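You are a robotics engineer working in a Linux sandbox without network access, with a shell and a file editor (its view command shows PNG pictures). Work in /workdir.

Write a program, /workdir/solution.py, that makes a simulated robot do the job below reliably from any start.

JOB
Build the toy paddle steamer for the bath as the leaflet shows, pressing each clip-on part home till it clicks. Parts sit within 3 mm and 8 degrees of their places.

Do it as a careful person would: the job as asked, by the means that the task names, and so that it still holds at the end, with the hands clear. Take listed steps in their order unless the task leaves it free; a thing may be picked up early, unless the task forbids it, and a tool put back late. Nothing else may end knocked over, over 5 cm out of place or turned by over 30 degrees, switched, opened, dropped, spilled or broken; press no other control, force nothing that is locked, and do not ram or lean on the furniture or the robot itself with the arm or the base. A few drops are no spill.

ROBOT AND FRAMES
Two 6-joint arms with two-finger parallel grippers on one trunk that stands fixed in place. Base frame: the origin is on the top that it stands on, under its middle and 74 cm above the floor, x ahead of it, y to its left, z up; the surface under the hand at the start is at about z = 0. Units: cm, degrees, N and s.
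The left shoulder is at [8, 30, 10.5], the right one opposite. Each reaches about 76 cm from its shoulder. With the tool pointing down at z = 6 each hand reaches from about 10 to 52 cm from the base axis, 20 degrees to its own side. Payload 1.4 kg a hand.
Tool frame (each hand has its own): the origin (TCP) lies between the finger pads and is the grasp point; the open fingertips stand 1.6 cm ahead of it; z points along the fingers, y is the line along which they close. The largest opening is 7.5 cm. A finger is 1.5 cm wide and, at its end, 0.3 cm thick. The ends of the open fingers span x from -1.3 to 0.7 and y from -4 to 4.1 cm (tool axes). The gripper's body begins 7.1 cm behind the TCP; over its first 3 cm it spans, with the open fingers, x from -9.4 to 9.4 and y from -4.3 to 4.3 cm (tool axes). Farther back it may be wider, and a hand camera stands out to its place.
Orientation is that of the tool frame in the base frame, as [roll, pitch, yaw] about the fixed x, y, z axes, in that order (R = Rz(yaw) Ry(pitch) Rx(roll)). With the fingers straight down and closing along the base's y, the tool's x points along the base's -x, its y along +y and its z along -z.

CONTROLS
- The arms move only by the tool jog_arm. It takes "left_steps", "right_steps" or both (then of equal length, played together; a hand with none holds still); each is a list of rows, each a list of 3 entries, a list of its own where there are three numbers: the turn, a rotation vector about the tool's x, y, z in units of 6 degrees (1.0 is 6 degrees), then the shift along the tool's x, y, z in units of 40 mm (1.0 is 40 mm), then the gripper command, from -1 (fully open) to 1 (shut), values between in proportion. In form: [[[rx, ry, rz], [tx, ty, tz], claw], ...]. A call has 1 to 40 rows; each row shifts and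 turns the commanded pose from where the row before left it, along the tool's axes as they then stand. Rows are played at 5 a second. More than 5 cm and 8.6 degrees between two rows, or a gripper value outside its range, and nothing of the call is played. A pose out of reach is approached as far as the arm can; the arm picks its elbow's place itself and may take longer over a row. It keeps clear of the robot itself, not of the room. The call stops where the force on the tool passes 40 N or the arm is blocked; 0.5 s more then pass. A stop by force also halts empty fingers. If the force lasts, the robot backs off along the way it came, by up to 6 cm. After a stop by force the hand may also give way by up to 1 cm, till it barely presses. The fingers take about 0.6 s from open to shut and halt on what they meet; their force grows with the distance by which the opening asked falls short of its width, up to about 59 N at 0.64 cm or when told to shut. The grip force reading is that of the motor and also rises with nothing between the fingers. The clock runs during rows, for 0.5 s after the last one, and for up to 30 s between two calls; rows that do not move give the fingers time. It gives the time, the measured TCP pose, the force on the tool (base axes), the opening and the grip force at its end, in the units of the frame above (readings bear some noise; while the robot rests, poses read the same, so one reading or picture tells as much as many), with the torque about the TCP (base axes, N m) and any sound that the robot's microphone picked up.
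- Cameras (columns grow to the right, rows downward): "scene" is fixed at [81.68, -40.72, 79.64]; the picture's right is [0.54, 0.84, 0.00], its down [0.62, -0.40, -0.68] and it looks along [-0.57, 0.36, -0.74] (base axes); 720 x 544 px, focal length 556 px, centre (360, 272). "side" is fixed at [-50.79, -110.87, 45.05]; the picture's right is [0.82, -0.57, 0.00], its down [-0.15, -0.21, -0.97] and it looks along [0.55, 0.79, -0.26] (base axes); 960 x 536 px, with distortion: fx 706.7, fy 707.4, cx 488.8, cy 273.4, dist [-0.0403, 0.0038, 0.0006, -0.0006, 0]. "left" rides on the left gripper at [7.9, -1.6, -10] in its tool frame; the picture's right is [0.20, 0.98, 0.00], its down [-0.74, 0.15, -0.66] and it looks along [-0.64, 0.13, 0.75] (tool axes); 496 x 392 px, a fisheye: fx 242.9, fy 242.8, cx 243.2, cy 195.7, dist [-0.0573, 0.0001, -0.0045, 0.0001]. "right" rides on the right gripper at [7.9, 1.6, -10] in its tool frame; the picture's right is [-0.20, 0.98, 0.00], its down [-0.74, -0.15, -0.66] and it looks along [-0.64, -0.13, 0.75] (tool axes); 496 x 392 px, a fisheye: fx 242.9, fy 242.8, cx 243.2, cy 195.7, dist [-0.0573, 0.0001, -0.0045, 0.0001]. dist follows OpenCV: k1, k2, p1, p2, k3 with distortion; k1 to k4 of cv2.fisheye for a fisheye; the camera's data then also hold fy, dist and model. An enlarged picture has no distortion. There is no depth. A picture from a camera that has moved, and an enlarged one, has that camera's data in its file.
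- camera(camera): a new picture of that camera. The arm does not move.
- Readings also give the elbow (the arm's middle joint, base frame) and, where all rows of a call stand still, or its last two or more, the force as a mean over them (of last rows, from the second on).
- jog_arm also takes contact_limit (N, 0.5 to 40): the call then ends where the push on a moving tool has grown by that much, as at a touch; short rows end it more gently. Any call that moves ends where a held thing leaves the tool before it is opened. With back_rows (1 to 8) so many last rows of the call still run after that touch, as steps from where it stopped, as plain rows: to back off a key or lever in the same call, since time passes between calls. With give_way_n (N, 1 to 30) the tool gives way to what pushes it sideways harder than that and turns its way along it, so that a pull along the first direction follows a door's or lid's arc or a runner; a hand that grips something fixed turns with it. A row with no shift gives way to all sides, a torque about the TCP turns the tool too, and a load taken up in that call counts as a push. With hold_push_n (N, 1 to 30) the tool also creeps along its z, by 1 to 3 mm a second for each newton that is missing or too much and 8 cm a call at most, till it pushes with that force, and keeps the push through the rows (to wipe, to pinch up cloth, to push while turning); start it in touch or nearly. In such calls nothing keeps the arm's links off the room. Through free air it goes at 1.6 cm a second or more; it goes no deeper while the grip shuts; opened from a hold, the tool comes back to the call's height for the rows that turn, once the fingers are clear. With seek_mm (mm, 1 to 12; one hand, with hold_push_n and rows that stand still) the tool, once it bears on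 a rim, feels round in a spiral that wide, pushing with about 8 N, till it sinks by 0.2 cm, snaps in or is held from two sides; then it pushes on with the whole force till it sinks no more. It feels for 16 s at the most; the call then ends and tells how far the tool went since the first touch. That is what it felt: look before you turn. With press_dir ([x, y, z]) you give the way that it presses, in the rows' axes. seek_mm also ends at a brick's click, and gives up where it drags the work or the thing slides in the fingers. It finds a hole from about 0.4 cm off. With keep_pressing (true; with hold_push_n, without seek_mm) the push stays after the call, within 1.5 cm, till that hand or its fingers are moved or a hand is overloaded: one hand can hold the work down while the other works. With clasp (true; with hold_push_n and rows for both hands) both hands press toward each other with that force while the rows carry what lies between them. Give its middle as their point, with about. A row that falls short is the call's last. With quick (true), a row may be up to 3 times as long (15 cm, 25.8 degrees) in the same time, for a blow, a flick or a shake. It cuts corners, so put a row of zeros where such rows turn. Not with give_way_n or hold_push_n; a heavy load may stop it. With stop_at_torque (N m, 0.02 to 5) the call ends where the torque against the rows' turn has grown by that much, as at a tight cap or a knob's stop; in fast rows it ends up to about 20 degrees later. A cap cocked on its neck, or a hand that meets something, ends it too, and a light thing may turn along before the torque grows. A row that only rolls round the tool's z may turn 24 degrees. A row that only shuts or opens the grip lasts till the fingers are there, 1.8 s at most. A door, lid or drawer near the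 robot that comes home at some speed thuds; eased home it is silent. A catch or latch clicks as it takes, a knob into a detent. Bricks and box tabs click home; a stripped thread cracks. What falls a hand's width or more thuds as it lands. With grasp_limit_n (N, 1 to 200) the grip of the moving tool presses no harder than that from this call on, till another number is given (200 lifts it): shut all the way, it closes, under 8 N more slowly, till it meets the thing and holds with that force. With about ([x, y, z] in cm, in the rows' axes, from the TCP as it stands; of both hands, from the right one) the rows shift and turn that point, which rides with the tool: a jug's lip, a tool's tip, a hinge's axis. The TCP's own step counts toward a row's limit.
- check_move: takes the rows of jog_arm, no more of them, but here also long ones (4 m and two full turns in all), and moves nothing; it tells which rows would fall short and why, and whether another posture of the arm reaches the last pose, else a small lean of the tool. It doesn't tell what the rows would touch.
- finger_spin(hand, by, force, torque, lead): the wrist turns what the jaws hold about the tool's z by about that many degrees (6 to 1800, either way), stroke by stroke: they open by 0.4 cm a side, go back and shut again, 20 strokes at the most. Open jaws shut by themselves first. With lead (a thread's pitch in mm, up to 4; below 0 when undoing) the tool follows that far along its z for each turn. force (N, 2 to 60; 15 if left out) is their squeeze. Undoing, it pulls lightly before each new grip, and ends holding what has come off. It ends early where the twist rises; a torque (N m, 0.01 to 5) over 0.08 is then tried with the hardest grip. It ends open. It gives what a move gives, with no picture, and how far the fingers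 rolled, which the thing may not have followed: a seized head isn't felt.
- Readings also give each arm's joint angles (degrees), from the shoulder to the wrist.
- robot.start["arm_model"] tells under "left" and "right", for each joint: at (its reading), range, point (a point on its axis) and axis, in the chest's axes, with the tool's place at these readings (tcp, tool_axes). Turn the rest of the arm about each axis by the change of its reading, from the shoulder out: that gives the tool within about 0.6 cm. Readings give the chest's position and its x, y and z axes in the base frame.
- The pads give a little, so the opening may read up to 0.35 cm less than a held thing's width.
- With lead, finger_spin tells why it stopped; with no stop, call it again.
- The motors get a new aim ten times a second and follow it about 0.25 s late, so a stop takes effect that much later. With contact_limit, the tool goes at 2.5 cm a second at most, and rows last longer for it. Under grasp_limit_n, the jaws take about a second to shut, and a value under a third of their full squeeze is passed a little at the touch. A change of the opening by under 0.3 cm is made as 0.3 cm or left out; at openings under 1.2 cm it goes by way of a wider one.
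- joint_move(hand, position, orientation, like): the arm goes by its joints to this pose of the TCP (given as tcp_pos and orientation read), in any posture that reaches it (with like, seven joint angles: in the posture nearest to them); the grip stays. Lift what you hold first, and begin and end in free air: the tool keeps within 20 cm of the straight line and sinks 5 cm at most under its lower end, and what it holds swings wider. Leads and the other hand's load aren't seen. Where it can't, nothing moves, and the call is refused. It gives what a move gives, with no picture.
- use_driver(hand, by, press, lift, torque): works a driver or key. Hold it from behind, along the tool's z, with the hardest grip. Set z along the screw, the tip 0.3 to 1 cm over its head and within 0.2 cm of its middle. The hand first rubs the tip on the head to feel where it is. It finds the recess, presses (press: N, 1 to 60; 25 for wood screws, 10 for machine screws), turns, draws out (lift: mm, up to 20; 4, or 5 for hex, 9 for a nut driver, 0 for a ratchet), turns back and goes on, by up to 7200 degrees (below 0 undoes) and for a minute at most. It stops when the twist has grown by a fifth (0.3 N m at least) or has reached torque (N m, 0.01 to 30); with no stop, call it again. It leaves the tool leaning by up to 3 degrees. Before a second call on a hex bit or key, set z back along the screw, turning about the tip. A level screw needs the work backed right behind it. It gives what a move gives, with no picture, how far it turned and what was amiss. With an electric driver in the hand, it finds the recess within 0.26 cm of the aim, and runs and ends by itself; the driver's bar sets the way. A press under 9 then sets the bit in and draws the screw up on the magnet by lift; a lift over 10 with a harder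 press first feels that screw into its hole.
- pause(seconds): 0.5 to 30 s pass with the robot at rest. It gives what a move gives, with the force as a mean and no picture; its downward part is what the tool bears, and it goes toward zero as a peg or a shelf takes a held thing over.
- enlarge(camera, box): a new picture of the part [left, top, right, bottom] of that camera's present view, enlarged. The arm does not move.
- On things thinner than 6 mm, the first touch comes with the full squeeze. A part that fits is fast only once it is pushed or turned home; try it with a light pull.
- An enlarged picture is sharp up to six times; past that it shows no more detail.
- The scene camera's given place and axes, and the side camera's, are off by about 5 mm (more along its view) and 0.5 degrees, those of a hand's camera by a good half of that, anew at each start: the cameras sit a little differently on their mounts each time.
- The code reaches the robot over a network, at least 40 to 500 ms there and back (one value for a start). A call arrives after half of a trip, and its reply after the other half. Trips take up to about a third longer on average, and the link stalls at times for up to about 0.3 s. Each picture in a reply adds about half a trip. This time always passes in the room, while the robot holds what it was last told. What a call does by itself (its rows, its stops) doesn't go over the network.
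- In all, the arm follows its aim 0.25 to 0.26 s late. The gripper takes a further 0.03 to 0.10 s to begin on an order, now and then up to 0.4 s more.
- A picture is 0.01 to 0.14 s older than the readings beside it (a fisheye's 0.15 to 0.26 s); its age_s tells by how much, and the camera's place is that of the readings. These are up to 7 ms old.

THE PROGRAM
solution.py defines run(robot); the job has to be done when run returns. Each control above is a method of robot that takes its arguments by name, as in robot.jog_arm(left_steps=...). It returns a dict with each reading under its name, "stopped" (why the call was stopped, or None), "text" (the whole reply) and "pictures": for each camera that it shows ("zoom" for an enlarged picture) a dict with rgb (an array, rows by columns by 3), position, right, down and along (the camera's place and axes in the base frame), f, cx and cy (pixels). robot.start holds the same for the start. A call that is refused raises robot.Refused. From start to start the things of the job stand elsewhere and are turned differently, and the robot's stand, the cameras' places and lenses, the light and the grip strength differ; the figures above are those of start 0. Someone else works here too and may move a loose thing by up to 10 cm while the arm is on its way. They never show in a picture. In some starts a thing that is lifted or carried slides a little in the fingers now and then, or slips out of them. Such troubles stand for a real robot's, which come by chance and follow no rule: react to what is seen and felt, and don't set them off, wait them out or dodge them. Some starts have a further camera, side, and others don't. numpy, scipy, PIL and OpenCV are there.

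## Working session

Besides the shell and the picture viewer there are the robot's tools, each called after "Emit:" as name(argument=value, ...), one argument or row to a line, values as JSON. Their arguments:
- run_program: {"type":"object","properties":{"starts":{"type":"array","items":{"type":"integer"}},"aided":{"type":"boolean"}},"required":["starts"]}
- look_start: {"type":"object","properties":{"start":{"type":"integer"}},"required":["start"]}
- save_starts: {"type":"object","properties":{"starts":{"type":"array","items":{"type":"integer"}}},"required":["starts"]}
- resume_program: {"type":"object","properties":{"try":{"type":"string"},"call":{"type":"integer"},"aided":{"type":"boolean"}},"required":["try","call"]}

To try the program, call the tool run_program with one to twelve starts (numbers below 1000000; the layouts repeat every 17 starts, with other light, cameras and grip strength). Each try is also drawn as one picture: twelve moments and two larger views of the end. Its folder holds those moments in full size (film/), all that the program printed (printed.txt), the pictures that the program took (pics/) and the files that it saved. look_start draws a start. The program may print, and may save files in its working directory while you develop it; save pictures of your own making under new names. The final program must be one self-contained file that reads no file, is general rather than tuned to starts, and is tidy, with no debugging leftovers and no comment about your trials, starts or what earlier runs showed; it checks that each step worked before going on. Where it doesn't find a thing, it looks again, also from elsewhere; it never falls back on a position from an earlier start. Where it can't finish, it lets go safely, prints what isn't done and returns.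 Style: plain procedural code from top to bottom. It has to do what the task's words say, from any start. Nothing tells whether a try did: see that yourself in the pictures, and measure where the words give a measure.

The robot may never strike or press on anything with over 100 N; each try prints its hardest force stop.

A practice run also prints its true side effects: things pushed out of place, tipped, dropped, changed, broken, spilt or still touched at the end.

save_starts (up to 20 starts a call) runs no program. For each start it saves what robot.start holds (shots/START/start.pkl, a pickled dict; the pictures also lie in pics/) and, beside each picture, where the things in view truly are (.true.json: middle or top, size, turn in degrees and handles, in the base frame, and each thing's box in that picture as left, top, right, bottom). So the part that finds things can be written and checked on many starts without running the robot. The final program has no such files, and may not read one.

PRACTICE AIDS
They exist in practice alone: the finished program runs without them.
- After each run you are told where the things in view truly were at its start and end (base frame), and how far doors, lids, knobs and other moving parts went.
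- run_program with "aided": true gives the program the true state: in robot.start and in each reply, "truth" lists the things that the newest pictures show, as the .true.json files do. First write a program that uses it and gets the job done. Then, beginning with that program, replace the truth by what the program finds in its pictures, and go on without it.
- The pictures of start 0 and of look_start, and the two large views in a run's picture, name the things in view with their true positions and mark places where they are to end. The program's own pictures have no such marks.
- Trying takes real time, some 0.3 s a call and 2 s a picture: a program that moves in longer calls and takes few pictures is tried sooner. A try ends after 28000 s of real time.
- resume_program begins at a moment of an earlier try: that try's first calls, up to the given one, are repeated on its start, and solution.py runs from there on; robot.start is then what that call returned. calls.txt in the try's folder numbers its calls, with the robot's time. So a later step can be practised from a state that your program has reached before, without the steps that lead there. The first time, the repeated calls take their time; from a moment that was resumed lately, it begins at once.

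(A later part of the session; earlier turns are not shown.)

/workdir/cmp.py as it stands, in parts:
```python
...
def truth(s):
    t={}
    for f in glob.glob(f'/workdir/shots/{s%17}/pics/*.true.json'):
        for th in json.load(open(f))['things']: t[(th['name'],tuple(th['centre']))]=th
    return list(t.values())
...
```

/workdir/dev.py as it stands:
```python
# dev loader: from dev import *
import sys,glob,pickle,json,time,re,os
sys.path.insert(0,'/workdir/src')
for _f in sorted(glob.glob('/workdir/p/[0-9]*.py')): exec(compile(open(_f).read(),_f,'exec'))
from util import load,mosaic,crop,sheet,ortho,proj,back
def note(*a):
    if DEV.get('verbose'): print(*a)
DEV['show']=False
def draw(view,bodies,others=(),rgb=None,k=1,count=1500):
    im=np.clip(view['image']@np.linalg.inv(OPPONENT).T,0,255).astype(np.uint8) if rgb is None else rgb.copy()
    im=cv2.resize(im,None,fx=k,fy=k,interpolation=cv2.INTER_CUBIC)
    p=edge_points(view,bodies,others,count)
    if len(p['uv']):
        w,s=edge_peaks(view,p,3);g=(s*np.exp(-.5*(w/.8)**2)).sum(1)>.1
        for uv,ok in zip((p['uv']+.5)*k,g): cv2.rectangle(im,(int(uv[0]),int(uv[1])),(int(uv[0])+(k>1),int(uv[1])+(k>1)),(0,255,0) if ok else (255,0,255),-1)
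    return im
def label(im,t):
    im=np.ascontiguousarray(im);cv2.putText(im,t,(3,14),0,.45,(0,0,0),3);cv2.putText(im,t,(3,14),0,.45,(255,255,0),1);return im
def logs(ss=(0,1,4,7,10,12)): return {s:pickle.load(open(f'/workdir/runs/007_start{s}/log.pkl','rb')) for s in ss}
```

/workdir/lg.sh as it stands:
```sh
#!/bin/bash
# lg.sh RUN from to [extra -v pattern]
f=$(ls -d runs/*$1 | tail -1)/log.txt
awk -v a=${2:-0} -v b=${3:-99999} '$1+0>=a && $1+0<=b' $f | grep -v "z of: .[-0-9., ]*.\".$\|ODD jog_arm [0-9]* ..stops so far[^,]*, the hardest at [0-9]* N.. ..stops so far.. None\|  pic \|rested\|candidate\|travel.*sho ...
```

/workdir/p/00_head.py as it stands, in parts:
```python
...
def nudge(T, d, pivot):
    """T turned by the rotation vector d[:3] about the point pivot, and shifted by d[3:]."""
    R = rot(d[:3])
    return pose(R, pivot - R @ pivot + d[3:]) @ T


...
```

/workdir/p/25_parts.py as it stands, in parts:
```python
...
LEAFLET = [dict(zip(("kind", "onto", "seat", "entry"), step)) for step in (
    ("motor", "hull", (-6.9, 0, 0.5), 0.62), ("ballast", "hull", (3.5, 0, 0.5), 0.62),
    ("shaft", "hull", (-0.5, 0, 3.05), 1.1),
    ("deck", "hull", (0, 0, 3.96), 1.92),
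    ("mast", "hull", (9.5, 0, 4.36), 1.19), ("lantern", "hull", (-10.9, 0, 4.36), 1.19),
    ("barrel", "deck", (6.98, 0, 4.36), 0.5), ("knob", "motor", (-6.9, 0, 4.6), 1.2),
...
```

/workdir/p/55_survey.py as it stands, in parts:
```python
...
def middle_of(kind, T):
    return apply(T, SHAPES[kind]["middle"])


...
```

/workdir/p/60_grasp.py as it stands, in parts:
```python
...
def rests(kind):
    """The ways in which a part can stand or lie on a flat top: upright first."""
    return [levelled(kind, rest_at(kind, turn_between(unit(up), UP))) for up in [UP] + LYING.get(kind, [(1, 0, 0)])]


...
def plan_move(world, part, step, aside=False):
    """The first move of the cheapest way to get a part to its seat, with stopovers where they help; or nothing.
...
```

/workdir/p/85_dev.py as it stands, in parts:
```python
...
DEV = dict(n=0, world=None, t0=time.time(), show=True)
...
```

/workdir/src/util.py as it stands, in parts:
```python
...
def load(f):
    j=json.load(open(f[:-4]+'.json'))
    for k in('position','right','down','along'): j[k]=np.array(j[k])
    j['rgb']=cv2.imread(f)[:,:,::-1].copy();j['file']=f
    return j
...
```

```bash
cd /workdir && grep -n "lantern" runs/034_start301/log.txt | grep -v "pic\|identify\|lead" | cut -c1-190 | head -30; grep -n "lantern" runs/034_start301/log.txt | grep "identify" | awk '$2+0>1218 || $2+0<330' | cut -c1-190 | tail -32
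```

```text
102:  30.9 #37 c11 candidate lantern share 0.70
106:  30.9 #38 c11 candidate lantern share 0.42
108:  30.9 #39 c12    rested lantern 0.10 0.56 free 0.60 depth -3.90%
111:  30.9 #39 c12 candidate lantern share 0.36
129:  56.3 #45 c13 candidate lantern share 0.17
130:  56.3 #46 c13    rested lantern 0.10 0.51 free 0.66 depth -4.85%
131:  56.3 #46 c13    rested lantern 3 0.53 free 0.66 depth -4.80%
133:  56.3 #46 c13 candidate lantern share 0.11
134:  56.3 #47 c13    rested lantern 3 0.63 free 0.68 depth -4.47%
136:  56.3 #47 c13 candidate lantern share 0.11
137:  56.3 #48 c14    rested lantern 0.10 0.61 free 0.75 depth -0.39%
138:  56.3 #48 c14    rested lantern 3 0.68 free 0.75 depth -1.70%
146:  62.1 #51 c14 candidate lantern share 0.33
148:  62.1 #52 c14 candidate lantern share 0.13
155:  67.4 #56 c15 candidate lantern share 0.63
156:  67.4 #57 c15    rested lantern 3 0.33 free 0.42 depth -7.13%
158:  67.4 #57 c15 candidate lantern share 0.26
160:  67.4 #58 c15 candidate lantern share 0.18
161:  67.4 #59 c15    rested lantern 3 0.42 free 0.44 depth -0.51%
175:  79.0 #64 c16 candidate lantern share 0.68
176:  79.0 #65 c16    rested lantern 3 0.39 free 0.41 depth -6.99%
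178:  79.0 #65 c16 candidate lantern share 0.41
179:  79.0 #66 c16    rested lantern 3 0.50 free 0.50 depth -0.40%
182:  79.0 #66 c16 candidate lantern share 0.26
183:  79.0 #67 c17    rested lantern 3 0.41 free 0.51 depth 3.87%
220: 117.4 #87 c19 candidate lantern share 0.29
222: 117.4 #88 c19 candidate lantern share 0.19
224: 117.4 #89 c19 candidate lantern share 0.12
229: 124.6 #92 c20 candidate lantern share 0.41
231: 124.6 #93 c20 candidate lantern share 0.29
422: 305.6 #194 c34 identify [ 4.42 37.99  1.5 ] [('lantern', '0.35')]
432: 317.6 #199 c35 identify [16.46 19.21  1.77] [('lantern', '0.27')]
1239:1011.0 #637 c84 identify [15.75 19.62  2.82] [('lantern', '0.39')]
1246:1028.3 #641 c85 identify [15.75 19.62  2.82] [('lantern', '0.32')]
1259:1044.7 #649 c86 identify [ 7.75 18.72  1.5 ] [('lantern', '0.26')]
1261:1044.7 #650 c86 identify [ 4.39 37.59  1.5 ] [('lantern', '0.33')]
1267:1050.1 #653 c87 identify [ 21.34 -48.32   1.5 ] [('lantern', '0.25')]
1269:1050.1 #654 c87 identify [ 23.41 -41.24   1.5 ] [('lantern', '0.30')]
1288:1060.7 #664 c88 identify [ 12.85 -46.36   1.5 ] [('lantern', '0.31')]
1296:1066.3 #668 c89 identify [ 12.81 -31.92   1.5 ] [('lantern', '0.31')]
1300:1066.3 #670 c89 identify [2.5  9.05 1.5 ] [('lantern', '0.25')]
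1311:1093.5 #677 c91 identify [16.61 19.34  1.5 ] [('lantern', '0.34')]
1327:1108.7 #686 c92 identify [16.37 18.75  1.5 ] [('lantern', '0.44')]
1338:1112.7 #691 c93 identify [13.45 47.21  1.5 ] [('lantern', '0.41')]
1344:1119.2 #694 c94 identify [ 1.45 -6.71  1.5 ] [('lantern', '0.31')]
1347:1119.2 #695 c94 identify [16.   19.18  1.5 ] [('lantern', '0.32')]
1352:1128.2 #698 c94 identify [ 4.43 38.19  1.5 ] [('lantern', '0.26')]
1366:1144.2 #706 c96 identify [13.58 19.15 -1.5 ] [('lantern', '0.35')]
1372:1147.8 #709 c96 identify [13.58 19.15 -1.5 ] [('lantern', '0.35')]
1378:1154.9 #712 c97 identify [16.52 17.94  1.5 ] [('lantern', '0.52')]
1383:1154.9 #714 c97 identify [ 9.93 18.38  1.5 ] [('lantern', '0.26')]
1391:1166.3 #719 c98 identify [ 18.96 -47.96   1.5 ] [('lantern', '0.28')]
1394:1166.3 #720 c98 identify [  7.81 -37.8    1.5 ] [('lantern', '0.29')]
1397:1166.3 #721 c98 identify [  5.9  -51.51   1.5 ] [('lantern', '0.45')]
1404:1171.8 #724 c98 identify [ 23.65 -40.66   1.5 ] [('lantern', '0.41')]
1408:1171.8 #725 c99 identify [ 20.44 -49.87   1.5 ] [('lantern', '0.39')]
1421:1177.1 #731 c100 identify [ 18.51 -48.74   1.5 ] [('lantern', '0.42')]
1427:1187.6 #734 c100 identify [2.47 8.65 1.5 ] [('lantern', '0.28')]
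1429:1187.6 #735 c100 identify [ 6.95 18.78  1.5 ] [('lantern', '0.24')]
1432:1187.6 #736 c101 identify [ 11.09 -30.61   1.5 ] [('lantern', '0.16')]
1441:1194.9 #741 c101 identify [ 11.68 -51.89   1.5 ] [('lantern', '0.24')]
2853:2657.1 #1610 c211 identify [47.78 36.36  2.14] [('basket', '0.47'), ('lantern', '0.70')]
```

```bash
cd /workdir && sed -n 2835,2856p runs/034_start301/log.txt | cut -c1-200; grep -n "plan lantern" runs/034_start301/log.txt | cut -c1-200; python - <<'E'
import sys; sys.path.insert(0,'/workdir')
from dev import *
for f in ['runs/034_start301/w00.pkl','runs/030_start12/w00.pkl']:
    w=pickle.load(open(f,'rb'))
    print(w['boat'][:3,3],[(p['kind'],None if p['T'] is None else np.round(middle_of(p['kind'],p['T']),0).tolist(), None if p['T'] is None else round(p['T'][2,2],1)) for p in w['parts'] if p['kind'] in ('lantern','basket','barrel','flag')])
import cmp
print([(t['name'],t['centre']) for t in cmp.truth(12) if 'basket' in t['name'] or 'barrel' in t['name']])
E
grep "basket" runs/034_start301/log.txt | grep -v "pic\|rested\|candidate" | awk '$1+0<330 || ($1+0>2570 && $1+0<2720)' | cut -c1-180 | head -40
```

```text
2642.7 #1601 c210    pic 576 refit_basket
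2642.7 #1601 c210 LOST basket
2642.7 #1601 c210 FIND basket [46.82 35.9   2.04]
2642.7 #1601 c210 travel left [ 54.27  -7.21  41.72  33.91 -48.99 -52.09] 2 short 0.40 
2650.2 #1604 c210 locate left reach 0.42 support 0.84 n 880 [-0.38 -0.17 -0.19] [-0.06  0.14 -0.  ] chi 9.3
2650.2 #1604 c210    pic 577 locate
2650.2 #1606 c210    rested basket 3 0.52 free 0.77 depth -11.36%
2650.2 #1606 c210 identify [46.82 35.9   1.9 ] [('basket', '0.45')]
2650.2 #1606 c210    pic 578 basket_0.45
2650.2 #1607 c211    rested basket 3 0.55 free 0.75 depth -11.33%
2650.2 #1607 c211 identify [47.63 36.36  1.75] [('basket', '0.44')]
2650.2 #1607 c211    pic 579 basket_0.44
2650.2 #1607 c211 lead basket 0.45 [47.78 36.36  2.14]
2650.2 #1607 c211 travel left [14.25 16.67 -4.58 59.37 -1.8   4.94] 1 short 0.40 
2657.1 #1609 c211 locate left reach 0.40 support 0.83 n 892 [-0.16 -0.17  0.01] [0.09 0.03 0.  ] chi 1.9
2657.1 #1609 c211    pic 580 locate
2657.1 #1610 c211    rested basket 3 0.40 free 0.77 depth -13.30%
2657.1 #1610 c211    rested lantern 0.10 0.83 free 0.80 depth -0.55%
2657.1 #1610 c211 identify [47.78 36.36  2.14] [('basket', '0.47'), ('lantern', '0.70')]
2657.1 #1610 c211    pic 581 lantern_0.70
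2657.1 #1610 c212 travel left [ -4.71  12.19  -2.43  69.86  26.8  -65.23] 1 short 0.40 
2661.6 #1612 c212 locate left reach 0.41 support 0.84 n 1035 [ 0.18 -0.13 -0.27] [-0.01  0.    0.01] chi 3.3
3450:3302.5 #1996 c297 plan lantern take 1.34 (best 1.04) put 2.60 total 3.94 (seat best 1.11) h 0 g 310 1.70 end 0 1 [43.71 10.83  5.26] 1.00
[42.99 -0.05  0.9 ] [('lantern', None, None), ('barrel', [38.0, 39.0, 2.0], np.float64(1.0)), ('basket', [47.0, 36.0, 2.0], np.float64(-0.8)), ('flag', [35.0, 25.0, 1.0], np.float64(0.0))]
[42.84 -0.14  0.9 ] [('lantern', [47.0, 37.0, 2.0], np.float64(0.1)), ('barrel', [37.0, 38.0, 2.0], np.float64(-1.0)), ('basket', [16.0, 19.0, 1.0], np.float64(1.0)), ('flag', [35.0, 25.0, 1.0], np.float64(0.0))]
[('cargo barrel', [34.5, 40.9, 2.2]), ('lookout basket', [14.2, 19.9, 0.8])]
  30.9 #38 c11 identify [ 24.21 -41.3    1.5 ] [('basket', '0.51')]
  30.9 #39 c12 identify [ 16.03 -40.75   1.5 ] [('basket', '0.44'), ('lantern', '0.37')]
  30.9 #40 c12 identify [ 22.34 -39.37   1.5 ] [('basket', '0.50'), ('lantern', '0.36')]
  30.9 #41 c12 identify [48.  36.3  1.5] [('basket', '0.65')]
2580.7 #1571 c193 STEP 17 basket rss ['205352', '187128']
2580.7 #1571 c197 plan basket take 0.87 (best 0.73) put 0.75 total 5.32 (seat best 1.76) h 0 g 392 2.28 end 39 181 [29.67  5.58  2.04] 0.00
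2600.2 #1577 c197 refit basket support 0.67 n 253 [ 5.66 -8.29 -2.25] [ 2.29  1.27 -1.42]
2600.2 #1577 c201 plan basket take 1.08 (best 0.86) put 1.05 total 5.82 (seat best 1.78) h 0 g 421 2.28 end 40 181 [29.47  5.75  2.04] 0.00
2610.0 #1582 c201 refit basket support 0.73 n 251 [-1.53  5.84  0.31] [ 2.16  0.74 -1.37]
2614.2 #1584 c201 refit basket support 0.65 n 321 [ 0.1  -0.81  0.03] [ 1.24  0.36 -0.88]
2619.0 #1588 c201 refit basket support 0.70 n 270 [-0.66  2.4   0.14] [ 1.5   0.39 -0.77]
2619.0 #1588 c205 plan basket take 1.67 (best 1.15) put 0.75 total 6.10 (seat best 1.78) h 0 g 392 2.28 end 39 181 [29.67  5.58  2.04] 0.00
2629.3 #1594 c205 refit basket support 0.49 n 391 [ 1.78 -0.74 -1.14] [-0.15  0.16 -0.63]
2629.3 #1594 c209 plan basket take 1.73 (best 0.99) put 0.75 total 6.16 (seat best 1.78) h 0 g 392 2.28 end 39 181 [29.67  5.58  2.04] 0.00
2638.5 #1599 c209 refit basket support 0.53 n 409 [ 1.43  1.49 -1.15] [ 1.91  0.52 -0.8 ]
2642.7 #1601 c210 refit basket support 0.42 n 386 [ 1.6  -6.31 -0.27] [-0.25  0.12  0.04]
2642.7 #1601 c210 LOST basket
2642.7 #1601 c210 FIND basket [46.82 35.9   2.04]
2650.2 #1606 c210 identify [46.82 35.9   1.9 ] [('basket', '0.45')]
2650.2 #1607 c211 identify [47.63 36.36  1.75] [('basket', '0.44')]
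2650.2 #1607 c211 lead basket 0.45 [47.78 36.36  2.14]
2657.1 #1610 c211 identify [47.78 36.36  2.14] [('basket', '0.47'), ('lantern', '0.70')]
2661.6 #1614 c212 identify [46.82 35.9   1.9 ] [('basket', '0.35')]
2661.6 #1614 c212 lead basket 0.35 [47.79 35.61  2.26]
2672.3 #1621 c213 identify [46.82 35.9   1.9 ] [('basket', '0.14')]
2677.8 #1624 c214 identify [ 24.64 -40.93   1.5 ] [('basket', '0.41')]
2677.8 #1625 c214 identify [ 22.74 -39.4    1.5 ] [('basket', '0.41')]
2677.8 #1626 c214 identify [ 17.13 -39.22   1.5 ] [('basket', '0.45')]
2686.1 #1631 c215 identify [37.32  5.14  1.5 ] [('basket', '0.35')]
2696.3 #1636 c216 identify [ 1.4  -7.51  1.5 ] [('basket', '0.30')]
2696.3 #1637 c216 identify [15.8  19.19  1.5 ] [('basket', '0.51')]
2696.3 #1638 c216 identify [ 1.28 -9.31  1.5 ] [('basket', '0.31')]
2696.3 #1638 c216 lead basket 0.51 [15.88 19.19  0.75]
2717.2 #1643 c217 identify [15.88 19.19  0.75] [('basket', '0.59')]
2717.2 #1643 c217 plan basket take 1.64 (best 1.07) put 2.36 total 4.00 (seat best 1.78) h 1 g 297 2.28 end 0 1 [42.36 -9.53 10.76] 1.00
```

```bash
cd /workdir && W=200 ./lg.sh 034_start301 1218 1580 "locate\|settled\|refit\|align\|boat support\|suited\|hover\|allowed" | grep -v " off \[" | head -120
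```

```text
1218.2 #753 identify [23.2 -40.83 1.74] []
1218.2 #753 NO PLAN lantern
1218.2 #753 NO PLAN lantern
1218.2 #753 NO PLAN lantern
1218.2 #753 NO PLAN lantern
1218.2 #753 NO PLAN lantern
1218.2 #753 RESULT lantern False fast None 1 0
1218.2 #753 saved w06.pkl call 753
1218.2 #753 STEP 6 barrel rss ['205196', '153916']
1218.2 #753 plan barrel take 0.66 (best 0.64) put 2.09 total 2.75 (seat best 2.09) h 0 g 770 1.70 end 0 1 [42.52 -7.02 5.26] 1.00
1239.2 #764 down 0.39 [-0.03 -0.08 0.55] [0. 0.6 1.5]
1240.5 #765 down 0.00 [-0.05 0.01 0.03] [-0.8 -0.6 0.6]
1240.5 #765 at grasp [-0.05 0.01 0.03] [-0.8 -0.6 0.6]
1243.4 #767 closed gap 1.58 width 1.70 58.80 [-1.8 -0.3 -0.6]
1244.7 #769 grip off plan [-0.33 1.74 -0.06] [-0.03 -0.01 -0.05]
1258.6 #776 down 0.82 [0.05 -0.01 0.92] [5.7 -4.4 1.2]
1259.8 #777 down 0.52 [-0.07 0.03 0.49] [7.3 -4.8 0.7]
1261.1 #778 down 0.22 [-0.01 0.12 0.2 ] [6.5 -5.5 1.7]
1262.3 #779 down -0.08 [0.01 0.18 0.11] [0. -0.3 -1.1]
1263.5 #780 down -0.38 [-0.01 0.16 0.07] [4.1 -3.1 6.3]
1263.5 #782 touch [-0.69 0.18 0.2 ] [-0.02 -0.14 0.24] entry 0.50 aim [0. 0. 0.] [4.1 -3.1 6.3]
1267.4 #783 press 8.00 [0.07 0.16 0.02] [0.9 -0.7 7.3] low -0.03
1268.7 #784 press 10.00 [-0.02 0.23 -0.01] [3.3 -2.2 10.7] low -0.03
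1270.6 #787 pressed False False
1270.6 #787 MISS barrel 1 bias [0.01 0.07 -0.16]
1279.1 #792 down 0.77 [-0.12 0.16 0.78] [7. -4.5 1.6]
1280.3 #793 down 0.47 [0.03 -0.04 0.53] [6. -5. 0.8]
1281.6 #794 down 0.17 [0.05 0.02 0.33] [7.1 -4.8 2.7]
1282.9 #795 down -0.13 [0. -0.05 0.27] [5.2 -3.7 4.9]
1282.9 #797 touch [0.76 -0.51 -0.07] [0.02 -0.05 0.27] entry 0.50 aim [0.01 0.09 -0.16] [5.2 -3.7 4.9]
1282.9 #798 ODD jog_arm 798 ['the left tool went since the first touch: [0.02, 0.09, 0.02]']
1302.0 #798 SEEK 4 [-0.05 0.11 -0.21] [3.1 -0.9 13.3] tool z [-0.07 -0.19 -0.98]
1302.0 #800 sought [-0.94 0.53 -0.09] [-0.01 0.06 0.14] [3.1 -0.9 13.3]
1305.6 #801 press 8.00 [-0.04 0.13 -0.11] [0.1 -0.8 17.1] low -0.01
1306.8 #802 press 10.00 [-0. 0.19 -0.18] [-3.9 2.3 16.8] low -0.08
1308.7 #805 pressed False False
1308.7 #805 MISS barrel 2 bias [0.01 0.09 -0.2 ]
1335.5 #821 PUT BACK barrel 0.15
1348.5 #828 down 0.68 [-0.06 0.08 0.72] [-0.6 0. 2.2]
1349.5 #829 down 0.43 [-0.06 0.01 0.44] [0.2 0.5 2.4]
1350.5 #830 down 0.18 [-0.1 -0. 0.19] [-0.5 0.6 1.6]
1351.6 #831 down -0.07 [-0.01 -0.01 0.03] [1.8 0.6 5.7]
1355.6 #835 plan barrel take 0.66 (best 0.64) put 2.09 total 2.74 (seat best 2.05) h 0 g 770 1.70 end 0 1 [42.52 -7.02 5.26] 1.00
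1370.5 #845 down 0.16 [0.01 0.29 -0.02] [-1.5 0.1 2.4]
1371.5 #846 down 0.00 [0.04 0.27 -0.16] [-0.6 -1.8 2.2]
1371.5 #846 at grasp [0.04 0.27 -0.16] [-0.6 -1.8 2.2]
1374.7 #848 closed gap 1.60 width 1.70 57.20 [0.5 0.4 1.2]
1375.9 #850 grip off plan [-0.18 0.94 -0.03] [0.24 -0.03 -0.17]
1375.9 #850 travel left [-36.4 45.93 -44.01 80.76 -10.03 -108.41] 29 short -0.17 
1399.4 #863 down 0.51 [0.09 -0.02 0.53] [6. -4.1 1.2]
1400.6 #864 down 0.21 [-0.01 0.01 0.23] [7. -4.3 0.5]
1401.9 #865 down -0.09 [-0.01 -0.01 0.18] [6.8 -4.1 3.8]
1401.9 #867 touch [-1.36 0.16 0.04] [0.02 -0.07 0.16] entry 0.50 aim [0. 0. 0.] [6.8 -4.1 3.8]
1405.6 #868 press 8.00 [0.14 0.21 -0.02] [0.5 -0.8 5.8] low -0.04
1406.8 #869 press 10.00 [0.07 0.19 -0.09] [-2.5 1.6 7.5] low -0.08
1408.7 #872 pressed False False
1408.7 #872 MISS barrel 1 bias [0.01 0.09 -0.21]
1427.8 #883 down 0.80 [-0.05 -0. 1.12] [5.6 -3.8 4.9]
1429.1 #884 down 0.50 [-0.07 -0.01 1.06] [4.9 -1.9 8.6]
1429.1 #886 touch [0.28 0. 0.1 ] [-0.07 -0. 1.15] entry 0.50 aim [0.01 0.14 -0.21] [4.9 -1.9 8.6]
1429.1 #886 MISS barrel 2 bias [0.01 0.09 -0.21]
1437.5 #891 down 0.70 [0.09 0.04 0.71] [5.5 -3.7 2.5]
1438.7 #892 down 0.40 [0.13 -0.05 0.47] [3. -1.8 -0.2]
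1440.0 #893 down 0.10 [0.08 -0.09 0.3 ] [5.1 -3.6 4.5]
1440.0 #895 touch [-0.89 -0.78 0.07] [0.07 -0.08 0.22] entry 0.50 aim [0.03 0.16 -0.21] [5.1 -3.6 4.5]
1440.0 #896 ODD jog_arm 896 ['the left tool went since the first touch: [-0.14, 0.21, 0.03]']
1459.0 #896 SEEK 5 [-0.05 0.56 -0.2 ] [-1. -3.2 10.5] tool z [-0.05 -0.25 -0.97]
1459.0 #898 sought [-5.23 -0.99 0.35] [0.04 0.01 0.24] [-1. -3.2 10.5]
1459.0 #898 MISS barrel 3 bias [0. 0.11 -0.25]
1486.4 #914 PUT BACK barrel 0.16
1499.7 #921 down 0.72 [-0.04 0.1 0.74] [-0.2 1.5 2.3]
1500.8 #922 down 0.47 [-0.12 0.1 0.48] [0.4 0.7 1.9]
1501.8 #923 down 0.22 [-0.09 0.03 0.21] [-0.9 0.7 1.9]
1502.8 #924 down -0.03 [-0.12 -0. 0.04] [1.2 0.7 5.4]
1507.0 #928 plan barrel take 0.66 (best 0.64) put 2.09 total 2.75 (seat best 2.05) h 0 g 770 1.70 end 0 1 [42.52 -7.02 5.26] 1.00
1528.2 #938 down 0.44 [-0.06 -0.04 0.53] [1. 1. 1.8]
1529.5 #939 down 0.00 [-0.06 -0.08 0.01] [1.3 0.6 1.3]
1529.5 #939 at grasp [-0.06 -0.08 0.01] [1.3 0.6 1.3]
1532.4 #941 closed gap 1.60 width 1.70 56.70 [1.6 -2.8 3. ]
1533.7 #943 grip off plan [-0.17 -0.17 -0.03] [0.05 -0.03 -0.02]
1560.0 #956 down 0.60 [-0.11 0.01 0.58] [7.3 -4.1 0.8]
1561.3 #957 down 0.30 [-0.05 -0.02 0.25] [4.1 -1.8 0.3]
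1562.5 #958 down 0.00 [-0.09 0.03 0.11] [5.7 -3.2 3.5]
1563.8 #959 down -0.30 [-0.11 0.02 0.06] [5.4 -2.5 6.1]
1563.8 #961 touch [0.35 0.05 0.32] [-0.03 -0. 0.16] entry 0.50 aim [0. 0. 0.] [5.4 -2.5 6.1]
1567.4 #962 press 8.00 [0.16 0.29 -0.06] [3.3 -3. 8.6] low -0.02
1568.7 #963 press 10.00 [0.05 0.3 -0.14] [-5.6 2.9 6.3] low -0.15
1570.5 #966 pressed False True
1575.4 #970 IS ON? barrel 0.74 free 0.74 colour 0.70 [0.89 0.36 -0. ] [0.05 0.04 0.18] True False
1575.4 #970 RESULT barrel True fast False 1 0
1575.4 #970 saved w07.pkl call 970
1575.4 #970 STEP 7 knob rss ['205352', '191672']
1575.4 #970 plan knob take 1.94 (best 1.51) put 3.88 total 8.63 (seat best 1.13) h 0 g 709 2.80 end 6 12 [43.44 6.83 5.5 ] 1.00
```

```bash
cd /workdir && cat tst.py; python tst.py 034 | grep -i "barrel\|^ring\|basket\|roof" | cut -c1-700; grep -h "IS ON? barrel" runs/03[0-4]*/log.txt | cut -c1-150
```

```text
import re,glob,sys,collections
D=collections.defaultdict(list)
for f in sorted(glob.glob('runs/02[789]_start*/log.txt')+glob.glob('runs/03*_start*/log.txt')) if len(sys.argv)<2 else sorted(glob.glob('runs/%s_start*/log.txt'%sys.argv[1])):
    kind=None;pend=None
    for l in open(f):
        m=re.search(r' plan (\w+) take',l)
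        if m: kind=m.group(1)
        m=re.search(r'touch \[(.*?)\] \[(.*?)\] entry ([\d.]+)',l)
        if m:
            if pend is not None: D[pend[0]].append('%.2f?'%pend[1])
            pend=[kind,float(m.group(2).split()[2]),'']
        if pend and 'sought' in l: pend[2]='s'
        if pend and 'pressed' in l: D[pend[0]].append('%.2f%s%s'%(pend[1],pend[2],'+' if 'pressed True' in l else 'o' if 'False True' in l else 'x'));pend=None
        if pend and 'MISS' in l: D[pend[0]].append('%.2f%sM'%(pend[1],pend[2]));pend=None
for k,v in D.items(): print(k,' '.join(sorted(v,key=lambda s:float(re.match(r'-?[\d.]+',s).group()))))
barrel -0.05o 0.00o 0.00o 0.01o 0.01o 0.01o 0.02o 0.02o 0.07o 0.16x 0.16o 0.22sM 0.24x 0.27o 0.27sx 1.15M
ring -0.02o -0.01o -0.00o 0.01o 0.02o 0.02o 0.02o 0.02o 0.03o 0.03o 0.03o 0.03o 0.04o 0.04o 0.05o 0.05o 0.06o 0.06o 0.06o 0.06o 0.07o 0.31o
roof 0.14+ 0.15+ 0.16+ 0.16+ 0.19+ 0.19+ 0.20+ 0.20+ 0.23+ 0.23+ 0.25+ 0.55M 0.58M 0.65sM 0.66sM 0.69M 0.69sM
basket -0.01o -0.01o -0.01o 0.01o 0.03o 0.03o 0.03o 0.04o 0.07o 0.12o 0.13o
 643.9 #499 c55 IS ON? barrel 0.75 free 0.73 colour 0.79 [2.3 0.1 0. ] [ 0.03 -0.07  0.24] True False
1646.1 #1236 c137 IS ON? barrel 0.76 free 0.76 colour 0.90 [ 0.18 -0.91 -0.  ] [-0.07  0.02  0.06] True False
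 596.5 #488 c61 IS ON? barrel 0.75 free 0.72 colour 0.56 [-0.02  1.04 -0.  ] [0.11 0.02 0.  ] True False
 500.4 #390 c38 IS ON? barrel 0.77 free 0.77 colour 0.83 [-0.75  0.24 -0.  ] [0.01 0.05 0.05] True False
1475.9 #1054 c128 IS ON? barrel 0.74 free 0.74 colour 0.86 [ 0.38 -1.19 -0.  ] [-0.05  0.02  0.24] True False
 565.7 #468 c45 IS ON? barrel 0.81 free 0.80 colour 0.82 [-0.63 -0.18  0.  ] [ 0.06 -0.04  0.05] True False
1923.6 #1426 c183 IS ON? barrel 0.77 free 0.78 colour 0.87 [-0.18 -0.84 -0.  ] [-0.11  0.02  0.03] True False
 829.3 #547 c62 IS ON? barrel 0.79 free 0.78 colour 0.82 [-0.79 -0.25 -0.  ] [0.01 0.03 0.06] True False
1978.2 #1264 c159 IS ON? barrel 0.77 free 0.78 colour 0.83 [ 0.71 -0.8   0.  ] [ 0.02 -0.1   0.1 ] True False
 552.7 #454 c62 IS ON? barrel 0.81 free 0.81 colour 0.91 [-0.76  0.14 -0.  ] [ 0.11 -0.03  0.1 ] True False
1433.2 #1083 c132 IS ON? barrel 0.78 free 0.77 colour 0.88 [ 0.36 -0.8   0.  ] [-0.04  0.08  0.04] True False
 694.0 #419 c45 IS ON? barrel 0.78 free 0.78 colour 0.86 [-0.68  0.22 -0.  ] [-0.   -0.01  0.05] True False
2254.9 #1286 c213 IS ON? barrel 0.76 free 0.77 colour 0.86 [ 0.11 -0.87  0.  ] [-0.12  0.02  0.06] True False
 691.0 #488 c59 IS ON? barrel 0.77 free 0.77 colour 0.82 [-0.79 -0.18 -0.  ] [0.07 0.02 0.07] True False
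1831.9 #1210 c201 IS ON? barrel 0.78 free 0.78 colour 0.86 [-0.6  -1.02 -0.  ] [-0.02  0.07  0.05] True False
 682.0 #434 c48 IS ON? barrel 0.83 free 0.79 colour 0.91 [0.66 0.48 0.  ] [0.02 0.01 0.44] True False
 697.6 #440 c49 IS ON? barrel 0.78 free 0.77 colour 0.87 [ 0.51 -0.39  0.  ] [-0.07 -0.    0.11] True False
2177.0 #1290 c185 IS ON? barrel 0.78 free 0.77 colour 0.88 [ 0.41 -0.7   0.  ] [-0.07 -0.    0.09] True False
 530.9 #414 c48 IS ON? barrel 0.80 free 0.79 colour 0.86 [-0.25 -0.34  0.  ] [ 0.03 -0.06  0.04] True False
1546.3 #1106 c154 IS ON? barrel 0.74 free 0.75 colour 0.91 [-0.46 -1.03 -0.  ] [-0.07  0.    0.08] True False
 961.1 #667 c120 IS ON? barrel 0.73 free 0.77 colour 0.62 [ 0.38  0.95 -0.  ] [0.06 0.02 0.07] True False
1811.6 #1259 c201 IS ON? barrel 0.71 free 0.71 colour 0.93 [-0.43 -1.06  0.  ] [-0.07  0.09  0.14] True False
 646.3 #447 c54 IS ON? barrel 0.76 free 0.75 colour 0.83 [-0.55  0.16  0.  ] [0.05 0.01 0.02] True False
1786.5 #1190 c151 IS ON? barrel 0.78 free 0.78 colour 0.88 [ 0.21 -0.85 -0.  ] [-0.03 -0.06  0.08] True False
 565.4 #456 c51 IS ON? barrel 0.78 free 0.77 colour 0.87 [-0.75 -0.02  0.  ] [ 0.04 -0.05  0.07] True False
1734.6 #1254 c137 IS ON? barrel 0.75 free 0.75 colour 0.92 [ 0.24 -0.41 -0.  ] [-0.05 -0.06  0.11] True False
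 681.5 #534 c72 IS ON? barrel 0.64 free 0.64 colour 0.88 [ 0.88  0.49 -0.  ] [ 0.06 -0.04  0.09] True False
1627.5 #1198 c156 IS ON? barrel 0.74 free 0.75 colour 0.92 [ 0.19 -0.94  0.  ] [ 0.01 -0.01  0.02] True False
 824.3 #549 c71 IS ON? barrel 0.80 free 0.80 colour 0.88 [-0.43 -0.06 -0.  ] [0.02 0.02 0.04] True False
1854.4 #1186 c146 IS ON? barrel 0.75 free 0.75 colour 0.93 [ 0.07 -1.08 -0.  ] [-0.02  0.03  0.02] True False
1575.4 #970 c125 IS ON? barrel 0.74 free 0.74 colour 0.70 [ 0.89  0.36 -0.  ] [0.05 0.04 0.18] True False
3287.5 #1988 c295 IS ON? barrel 0.75 free 0.75 colour 0.90 [ 0.92 -0.4  -0.  ] [-0.04 -0.02  0.14] True False
```

```bash
cd /workdir && python sm.py 034 | grep "==\|flag\|knob" | cut -c1-200; W=230 ./lg.sh 034_start301 2789 3100 "locate\|settled\|align\|boat support\|hover\|allowed\|down \| off \[" | head -70
```

```text
== 034_start103
   1298 flag: P5 P18s P18s g P10 g SNAP on? OK
== 034_start123
   694 knob: P11s P11s P11s P11s g P12s P12s P12s P12s g P12s P12s P12s P12s g P12s P12s P12s P12s g P8 g SNAP on? OK
   2005 flag: P17s P17s g P13s P13s g m m on? on? P3 g SNAP on? OK
== 034_start142
   1428 flag: P21s P21s BLK P22s P22s g P18s P18s g P18s P18s g P18s P18s g P18s P18s g P14s P14s g on? on? P3 g SNAP on? OK
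== 034_start160
   697 knob: P9s g on? P2 g SNAP on? OK
   1720 flag: P17s P17s g P17s P17s g P17s P17s g P17s P17s g P17s P17s g P17s P17s g P14s P14s g on? P3 g SNAP on? OK
== 034_start179
   530 knob: P12s P12s P12s P12s g P8 g SNAP on? OK
   1474 flag: P4 BLK P5 g SNAP on? OK
== 034_start197
   961 knob: P8 g m S SNAP on? OK
   1643 flag: P18s P18s g P13s P13s g on? on? P4 g SNAP on? OK
== 034_start215
== 034_start234
   646 knob: P14s P14s g P9 g m SNAP on? OK
   1563 flag: P18s P18s g P18s P18s g P14s P14s g on? P4 g SNAP on? OK
== 034_start252
   565 knob: P11s P11s g P8 g m S m S m S SNAP on? OK
== 034_start270
   681 knob: P12s P12s P12s g P8 g SNAP on? OK
== 034_start288
   1700 flag: P14s P14s g m on? on? P3 g SNAP on? OK
== 034_start301
   1575 knob: P9s g on? P2 g SNAP on? OK
   2789 flag: P18s P18s g P18s P18s g P18s P18s g P18s P18s g PB P18s P18s g P18s P18s g P15s P15s g m m on? on? P3 g SNAP on? OK
2789.5 #1692 refit basket support 0.79 n 417 [-0.02 0.11 0. ] [-0.09 0.1 0.16]
2789.5 #1692 IS ON? basket 0.79 free 0.79 colour 0.09 [-0.05 0.04 0. ] [-0.09 0.1 0.16] True False
2789.5 #1692 RESULT basket True fast False 9 0
2789.5 #1692 saved w18.pkl call 1692
2789.5 #1692 STEP 18 flag rss ['207064', '191580']
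2789.5 #1692 plan flag take 1.67 (best 1.66) put 1.66 total 18.30 (seat best 2.01) h 0 g 3590 2.00 end 200 510 [30.1 5.07 1.6 ] -0.00
2789.5 #1692 plan flag take 1.67 (best 1.66) put 1.66 total 18.30 (seat best 2.01) h 0 g 3590 2.00 end 200 510 [30.1 5.07 1.6 ] -0.00
2810.8 #1699 refit flag support 0.86 n 400 [2.11 1.43 0.12] [0.03 0.07 -0.05]
2814.6 #1701 refit flag support 0.83 n 482 [1.39 2.24 0.59] [-0.05 0.07 -0.13]
2819.4 #1704 at grasp [-0.07 -0.09 0.09] [-1.3 1.1 1.1]
2822.1 #1706 closed gap 1.90 width 2.00 57.90 [2.3 1. 7.2]
2823.4 #1708 refit flag support 0.85 n 387 [0.48 0.5 0.15] [0.02 0.02 -0.02]
2823.4 #1708 grip off plan [-0.49 -0.68 -0.13] [-0.1 -0.02 0.11]
2823.4 #1708 suited turn 0.01 gap 0.30 free 29.0
2832.7 #1712 refit flag support 0.82 n 377 [-0.48 -0.68 0.12] [0.01 -0.03 -0.06]
2832.7 #1712 suited turn 0.03 gap 0.30 free 27.8
2845.8 #1722 refit flag support 0.84 n 451 [-1.62 -1.03 0.03] [0.03 -0.14 0.01]
2845.8 #1722 plan flag take 1.70 (best 1.70) put 1.66 total 18.39 (seat best 2.00) h 0 g 3590 2.00 end 200 510 [30.1 5.07 1.6 ] -0.00
2845.8 #1722 plan flag take 1.70 (best 1.70) put 1.66 total 18.39 (seat best 2.00) h 0 g 3590 2.00 end 200 510 [30.1 5.07 1.6 ] -0.00
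2858.6 #1728 refit flag support 0.85 n 449 [-3.13 -1.01 0.01] [-0.02 0.12 -0.1 ]
2862.6 #1730 refit flag support 0.81 n 487 [-1.14 -1.47 0.61] [-0.04 -0.08 -0.13]
2867.4 #1733 at grasp [-0.09 -0.02 0.06] [0. 0.7 1.5]
2870.3 #1735 closed gap 1.90 width 2.00 57.90 [0.3 -0.1 2.8]
2871.6 #1737 refit flag support 0.81 n 393 [-1.1 -0.59 0.11] [-0. -0.09 -0.15]
2871.6 #1737 grip off plan [-0.63 -0.94 -0.1 ] [-0.02 -0.01 0.15]
2871.6 #1737 suited turn 0.02 gap 0.30 free 28.5
2876.4 #1741 refit flag support 0.82 n 391 [-0.32 -0.07 0.01] [0. -0.03 -0.06]
2876.4 #1741 suited turn 0.03 gap 0.30 free 27.9
2888.8 #1750 refit flag support 0.84 n 497 [-1.2 -1.2 -0.4] [-0.03 -0.14 0.03]
2888.8 #1750 plan flag take 1.69 (best 1.68) put 1.66 total 18.38 (seat best 2.00) h 0 g 3583 2.00 end 203 510 [29.62 5.95 1.6 ] -0.00
2888.8 #1750 plan flag take 1.69 (best 1.68) put 1.66 total 18.38 (seat best 2.00) h 0 g 3583 2.00 end 203 510 [29.62 5.95 1.6 ] -0.00
2904.2 #1756 refit flag support 0.84 n 487 [-0.62 -1.73 0.65] [-0.01 0.06 -0.09]
2908.2 #1758 refit flag support 0.78 n 410 [-0.07 -0.87 0.36] [-0.05 -0.06 -0.05]
2914.1 #1762 at grasp [-0.06 0.04 0.01] [-1.7 0.4 1.1]
2916.8 #1764 closed gap 1.90 width 2.00 58.00 [-2. 3.4 1.3]
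2918.0 #1766 refit flag support 0.80 n 394 [-1.53 -0.82 0.34] [-0.01 -0.07 -0.13]
2918.0 #1766 grip off plan [-0.91 -1.46 -0.25] [-0.07 -0.02 0.1 ]
2918.0 #1766 suited turn 0.03 gap 0.30 free 34.2
2924.1 #1770 refit flag support 0.78 n 393 [-0.02 -0.35 0.1 ] [0.03 -0.01 -0.06]
2924.1 #1770 suited turn 0.04 gap 0.30 free 33.7
2937.3 #1780 refit flag support 0.80 n 431 [0.56 -1.69 0.04] [0.04 -0.18 -0.07]
2937.3 #1780 plan flag take 1.72 (best 1.72) put 1.73 total 18.48 (seat best 2.00) h 0 g 3591 2.00 end 203 510 [29.62 5.95 1.6 ] -0.00
2937.3 #1780 plan flag take 1.72 (best 1.72) put 1.73 total 18.48 (seat best 2.00) h 0 g 3591 2.00 end 203 510 [29.62 5.95 1.6 ] -0.00
2952.9 #1786 refit flag support 0.84 n 438 [-0.84 -5.28 0.45] [0.07 0.17 -0.19]
2956.9 #1788 refit flag support 0.77 n 432 [1.36 -2.1 0.65] [0.01 -0.09 -0.15]
2961.9 #1791 at grasp [-0.02 -0.03 -0.03] [-0.2 0.6 2.2]
2964.8 #1793 closed gap 1.96 width 2.00 58.30 [-2.1 2.4 3.1]
2966.1 #1795 refit flag support 0.82 n 354 [-3.82 -4.8 -1.11] [0.2 -0.11 -0.15]
2966.1 #1795 grip off plan [0.86 -6.04 0.85] [-0.18 -0.01 0.04]
2966.1 #1795 suited turn 0.11 gap -0.52 free 23.7
2966.1 #1795 PUT BACK flag 0.31
2972.7 #1799 refit flag support 0.84 n 358 [-0.31 0.66 -0.29] [0.01 -0.03 -0.05]
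2972.7 #1799 suited turn 0.01 gap 0.22 free 33.7
2984.9 #1808 refit flag support 0.82 n 482 [-4.57 -2.21 0.1 ] [0.27 -0.11 -0.14]
2984.9 #1808 plan flag take 1.77 (best 1.73) put 1.66 total 18.46 (seat best 2.00) h 0 g 3590 2.00 end 200 510 [30.1 5.07 1.6 ] -0.00
2984.9 #1808 plan flag take 1.77 (best 1.73) put 1.66 total 18.46 (seat best 2.00) h 0 g 3590 2.00 end 200 510 [30.1 5.07 1.6 ] -0.00
3000.3 #1814 refit flag support 0.85 n 444 [-4.76 0.28 0.26] [-0.21 0. 0.01]
3004.4 #1816 refit flag support 0.79 n 482 [-2.44 -1.82 0.52] [-0.01 -0. -0.1 ]
3009.3 #1819 at grasp [0.08 0.05 -0.14] [-0.2 -0.8 2.2]
3012.2 #1821 closed gap 1.92 width 2.00 58.20 [1.2 -1.7 2. ]
3013.5 #1823 refit flag support 0.83 n 428 [-2.96 -0.42 0.64] [-0. 0.08 -0.08]
3013.5 #1823 grip off plan [-1.04 -2.71 -0.64] [0.01 -0.02 -0.08]
3013.5 #1823 suited turn 0.05 gap 0.18 free 27.1
3019.4 #1827 refit flag support 0.82 n 422 [2.03 -0.5 0.12] [0.01 0.01 0.04]
3019.4 #1827 suited turn 0.03 gap 0.20 free 28.6
3033.9 #1838 refit flag support 0.84 n 487 [-1.44 -0.84 -0.02] [0.09 -0.1 0.1 ]
3033.9 #1838 plan flag take 1.69 (best 1.69) put 1.66 total 18.38 (seat best 2.00) h 0 g 3590 2.00 end 200 510 [30.1 5.07 1.6 ] -0.00
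3033.9 #1838 plan flag take 1.69 (best 1.69) put 1.66 total 18.38 (seat best 2.00) h 0 g 3590 2.00 end 200 510 [30.1 5.07 1.6 ] -0.00
3048.9 #1844 refit flag support 0.85 n 404 [-2.53 -0.98 0.07] [-0.14 0.03 -0.04]
3052.9 #1846 refit flag support 0.81 n 440 [-1.15 -0.81 0.1 ] [-0.01 -0.02 -0.1 ]
```

```bash
cd /workdir && cat > /tmp/a.py <<'E'
import sys; sys.path.insert(0,'/workdir')
from dev import *
import pickle
DEV['verbose']=True
rng=np.random.default_rng(0)
for r,k in (('301',18),('123',7)):
    w=pickle.load(open(f'runs/034_start{r}/w%02d.pkl'%k,'rb'))
    step=LEAFLET[k]
    p=[p for p in w['parts'] if p['kind']==step['kind']][0]
    print(p['T'][2], [x[2] for x in rests(step['kind'])])
    m=plan_move(w,p,step)
    E=m['end']
    for s in (0,0.3,0.3,1,1,1):
        d=np.r_[np.radians(rng.normal(0,1.5,3)),rng.normal(0,.08,3)]*s
        p['T']=nudge(E,d,middle_of(step['kind'],E)); print(np.degrees(d[:3]),d[3:]);t=time.time()
        m2=plan_move(w,p,step)
        T=m2['start']@m2['grasp']; print('    lean %.0f'%np.degrees(np.arccos(-T[2,2])),'y tilt %.2f'%T[2,1],'t %.1f'%(time.time()-t))
E
python /tmp/a.py; grep "refit \(flag\|knob\)\|rested \(flag\|knob\)\|plan \(flag\|knob\)" runs/034_start123/log.txt | awk '$1+0>690 && $1+0<800' | cut -c1-170 | head -40
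```

```text
[0.2  0.98 0.   1.6 ] [array([ 0.,  0.,  1., -0.]), array([ 0.2 ,  0.98, -0.  ,  0.7 ]), array([ 0.2 , -0.98, -0.  ,  0.7 ])]
plan flag take 1.67 (best 1.66) put 1.66 total 18.30 (seat best 2.01) h 0 g 3590 2.0 end 200 510 [30.1   5.07  1.6 ] -2.220446049250313e-16
[ 0. -0.  0.] [ 0. -0.  0.]
plan flag take 3.77 (best 1.66) put 4.56 total 14.00 (seat best 2.01) h 1 g 2874 1.39 end 20 510 [42.36 -9.53 13.25] 0.9999999999999997
    lean 52 y tilt 0.32 t 4.3
[ 0.59  0.43 -0.32] [-0.03 -0.01  0.  ]
plan flag take 3.92 (best 1.68) put 5.18 total 14.77 (seat best 2.01) h 1 g 2880 1.39 end 20 510 [42.36 -9.53 13.25] 0.9999999999999997
    lean 27 y tilt 0.33 t 4.2
[-1.05 -0.1  -0.56] [-0.02 -0.01 -0.01]
plan flag take 3.33 (best 1.66) put 4.56 total 13.55 (seat best 2.01) h 1 g 2874 1.39 end 20 510 [42.36 -9.53 13.25] 0.9999999999999997
    lean 52 y tilt 0.30 t 4.4
[ 0.62  1.56 -0.19] [ 0.11 -0.05  0.03]
plan flag take 3.67 (best 1.69) put 4.56 total 13.90 (seat best 2.01) h 1 g 2874 1.39 end 20 510 [42.36 -9.53 13.25] 0.9999999999999997
    lean 51 y tilt 0.33 t 4.4
[ 1.36  0.14 -1.12] [-0.07 -0.04  0.02]
plan flag take 1.67 (best 1.67) put 1.66 total 18.30 (seat best 2.01) h 0 g 3583 2.0 end 203 510 [29.62  5.95  1.6 ] -2.220446049250313e-16
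    lean 5 y tilt -0.00 t 4.1
[-1.51 -0.31 -0.24] [0.04 0.02 0.03]
plan flag take 3.07 (best 1.64) put 4.56 total 13.30 (seat best 2.01) h 1 g 2874 1.39 end 20 510 [42.36 -9.53 13.25] 0.9999999999999997
    lean 52 y tilt 0.29 t 4.1
[ 0.    0.97 -0.22  1.8 ] [array([ 0.,  0.,  1., -0.]), array([ 0.  ,  0.98, -0.22,  0.89])]
plan knob take 1.46 (best 1.46) put 1.45 total 11.39 (seat best 1.44) h 0 g 1471 1.2 end 142 255 [29.45  4.86  1.79] -0.21951219512195108
[-0. -0.  0.] [ 0. -0.  0.]
plan knob take 1.87 (best 1.46) put 5.86 total 7.73 (seat best 1.44) h 1 g 540 2.8 end 0 12 [42.58 -0.5   5.5 ] 0.9999999999999999
    lean 38 y tilt -0.00 t 0.5
[0.61 0.35 0.12] [-0.01  0.03  0.05]
plan knob take 1.56 (best 1.37) put 5.86 total 7.43 (seat best 1.44) h 1 g 540 2.8 end 0 12 [42.58 -0.5   5.5 ] 0.9999999999999999
    lean 37 y tilt -0.01 t 0.5
[0.81 0.59 0.16] [-0.03 -0.    0.02]
plan knob take 2.29 (best 1.46) put 5.22 total 7.51 (seat best 1.44) h 1 g 547 2.8 end 0 12 [42.58 -0.5   5.5 ] 0.9999999999999999
    lean 42 y tilt -0.01 t 0.5
[-1.93  0.59  0.64] [ 0.06 -0.09 -0.05]
plan knob take 2.06 (best 1.52) put 6.60 total 8.67 (seat best 1.44) h 1 g 543 2.8 end 0 12 [42.58 -0.5   5.5 ] 0.9999999999999999
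    lean 37 y tilt 0.03 t 0.5
[-0.65 -1.75  2.61] [-0.04  0.03 -0.02]
plan knob take 1.83 (best 1.46) put 6.60 total 8.44 (seat best 1.44) h 1 g 543 2.8 end 0 12 [42.58 -0.5   5.5 ] 0.9999999999999999
    lean 40 y tilt 0.01 t 0.5
[2.38 1.98 0.95] [-0.18  0.    0.05]
plan knob take 1.73 (best 1.46) put 5.22 total 6.95 (seat best 1.44) h 1 g 547 2.8 end 0 12 [42.58 -0.5   5.5 ] 0.9999999999999999
    lean 40 y tilt -0.04 t 0.5
 694.0 #419 c49 plan knob take 1.46 (best 1.46) put 1.45 total 11.39 (seat best 1.44) h 0 g 1471 1.20 end 142 255 [29.45  4.86  1.79] -0.22
 694.0 #419 c54 plan knob take 1.46 (best 1.46) put 1.45 total 11.39 (seat best 1.44) h 0 g 1471 1.20 end 142 255 [29.45  4.86  1.79] -0.22
 694.0 #419 c58 plan knob take 1.46 (best 1.46) put 1.50 total 11.43 (seat best 1.44) h 0 g 1471 1.20 end 141 255 [30.28 -5.58  1.79] -0.22
 694.0 #419 c62 plan knob take 1.46 (best 1.46) put 1.50 total 11.43 (seat best 1.44) h 0 g 1471 1.20 end 141 255 [30.28 -5.58  1.79] -0.22
 721.6 #425 c62 refit knob support 0.79 n 529 [ 0.42  1.93 -0.67] [ 0.08  0.01 -0.05]
 721.6 #425 c62    rested knob 0.10 0.75 free 0.79 depth -0.29%
 725.9 #427 c63 refit knob support 0.74 n 541 [ 0.75  1.35 -0.13] [-0.01  0.02 -0.04]
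 725.9 #427 c63    rested knob 0.10 0.67 free 0.74 depth -0.36%
 735.4 #434 c63 refit knob support 0.73 n 457 [ 0.6   0.02 -0.03] [ 0.07 -0.02 -0.07]
 741.7 #438 c63 refit knob support 0.73 n 454 [ 0.51 -0.19  0.48] [ 0.02 -0.01 -0.02]
 757.7 #449 c63 refit knob support 0.76 n 540 [-3.15  0.42 -1.91] [ 0.11 -0.17  0.1 ]
 757.7 #449 c63    rested knob 0.10 0.62 free 0.76 depth -1.33%
 757.7 #449 c63    rested knob 3 0.65 free 0.76 depth -1.94%
 757.7 #449 c68 plan knob take 1.57 (best 1.57) put 1.45 total 11.50 (seat best 1.44) h 0 g 1471 1.20 end 142 255 [29.45  4.86  1.79] -0.22
 757.7 #449 c72 plan knob take 1.57 (best 1.57) put 1.50 total 11.55 (seat best 1.44) h 0 g 1471 1.20 end 141 255 [30.28 -5.58  1.79] -0.22
 757.7 #449 c76 plan knob take 1.57 (best 1.57) put 1.45 total 11.50 (seat best 1.44) h 0 g 1471 1.20 end 142 255 [29.45  4.86  1.79] -0.22
 757.7 #449 c81 plan knob take 1.57 (best 1.57) put 1.50 total 11.55 (seat best 1.44) h 0 g 1471 1.20 end 141 255 [30.28 -5.58  1.79] -0.22
 781.8 #455 c81 refit knob support 0.77 n 476 [1.58 0.94 0.56] [-0.09  0.21 -0.09]
 781.8 #455 c81    rested knob 0.10 0.65 free 0.77 depth -1.10%
 781.8 #455 c81    rested knob 3 0.72 free 0.77 depth -1.23%
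 786.0 #457 c81 refit knob support 0.75 n 538 [ 2.41 -2.31  1.48] [ 0.11  0.03 -0.13]
 786.0 #457 c81    rested knob 0.10 0.55 free 0.75 depth -1.35%
 786.0 #457 c81    rested knob 3 0.64 free 0.75 depth -1.53%
 796.6 #465 c82 refit knob support 0.71 n 422 [ 0.41 -0.34  0.79] [ 0.01  0.06 -0.09]
```

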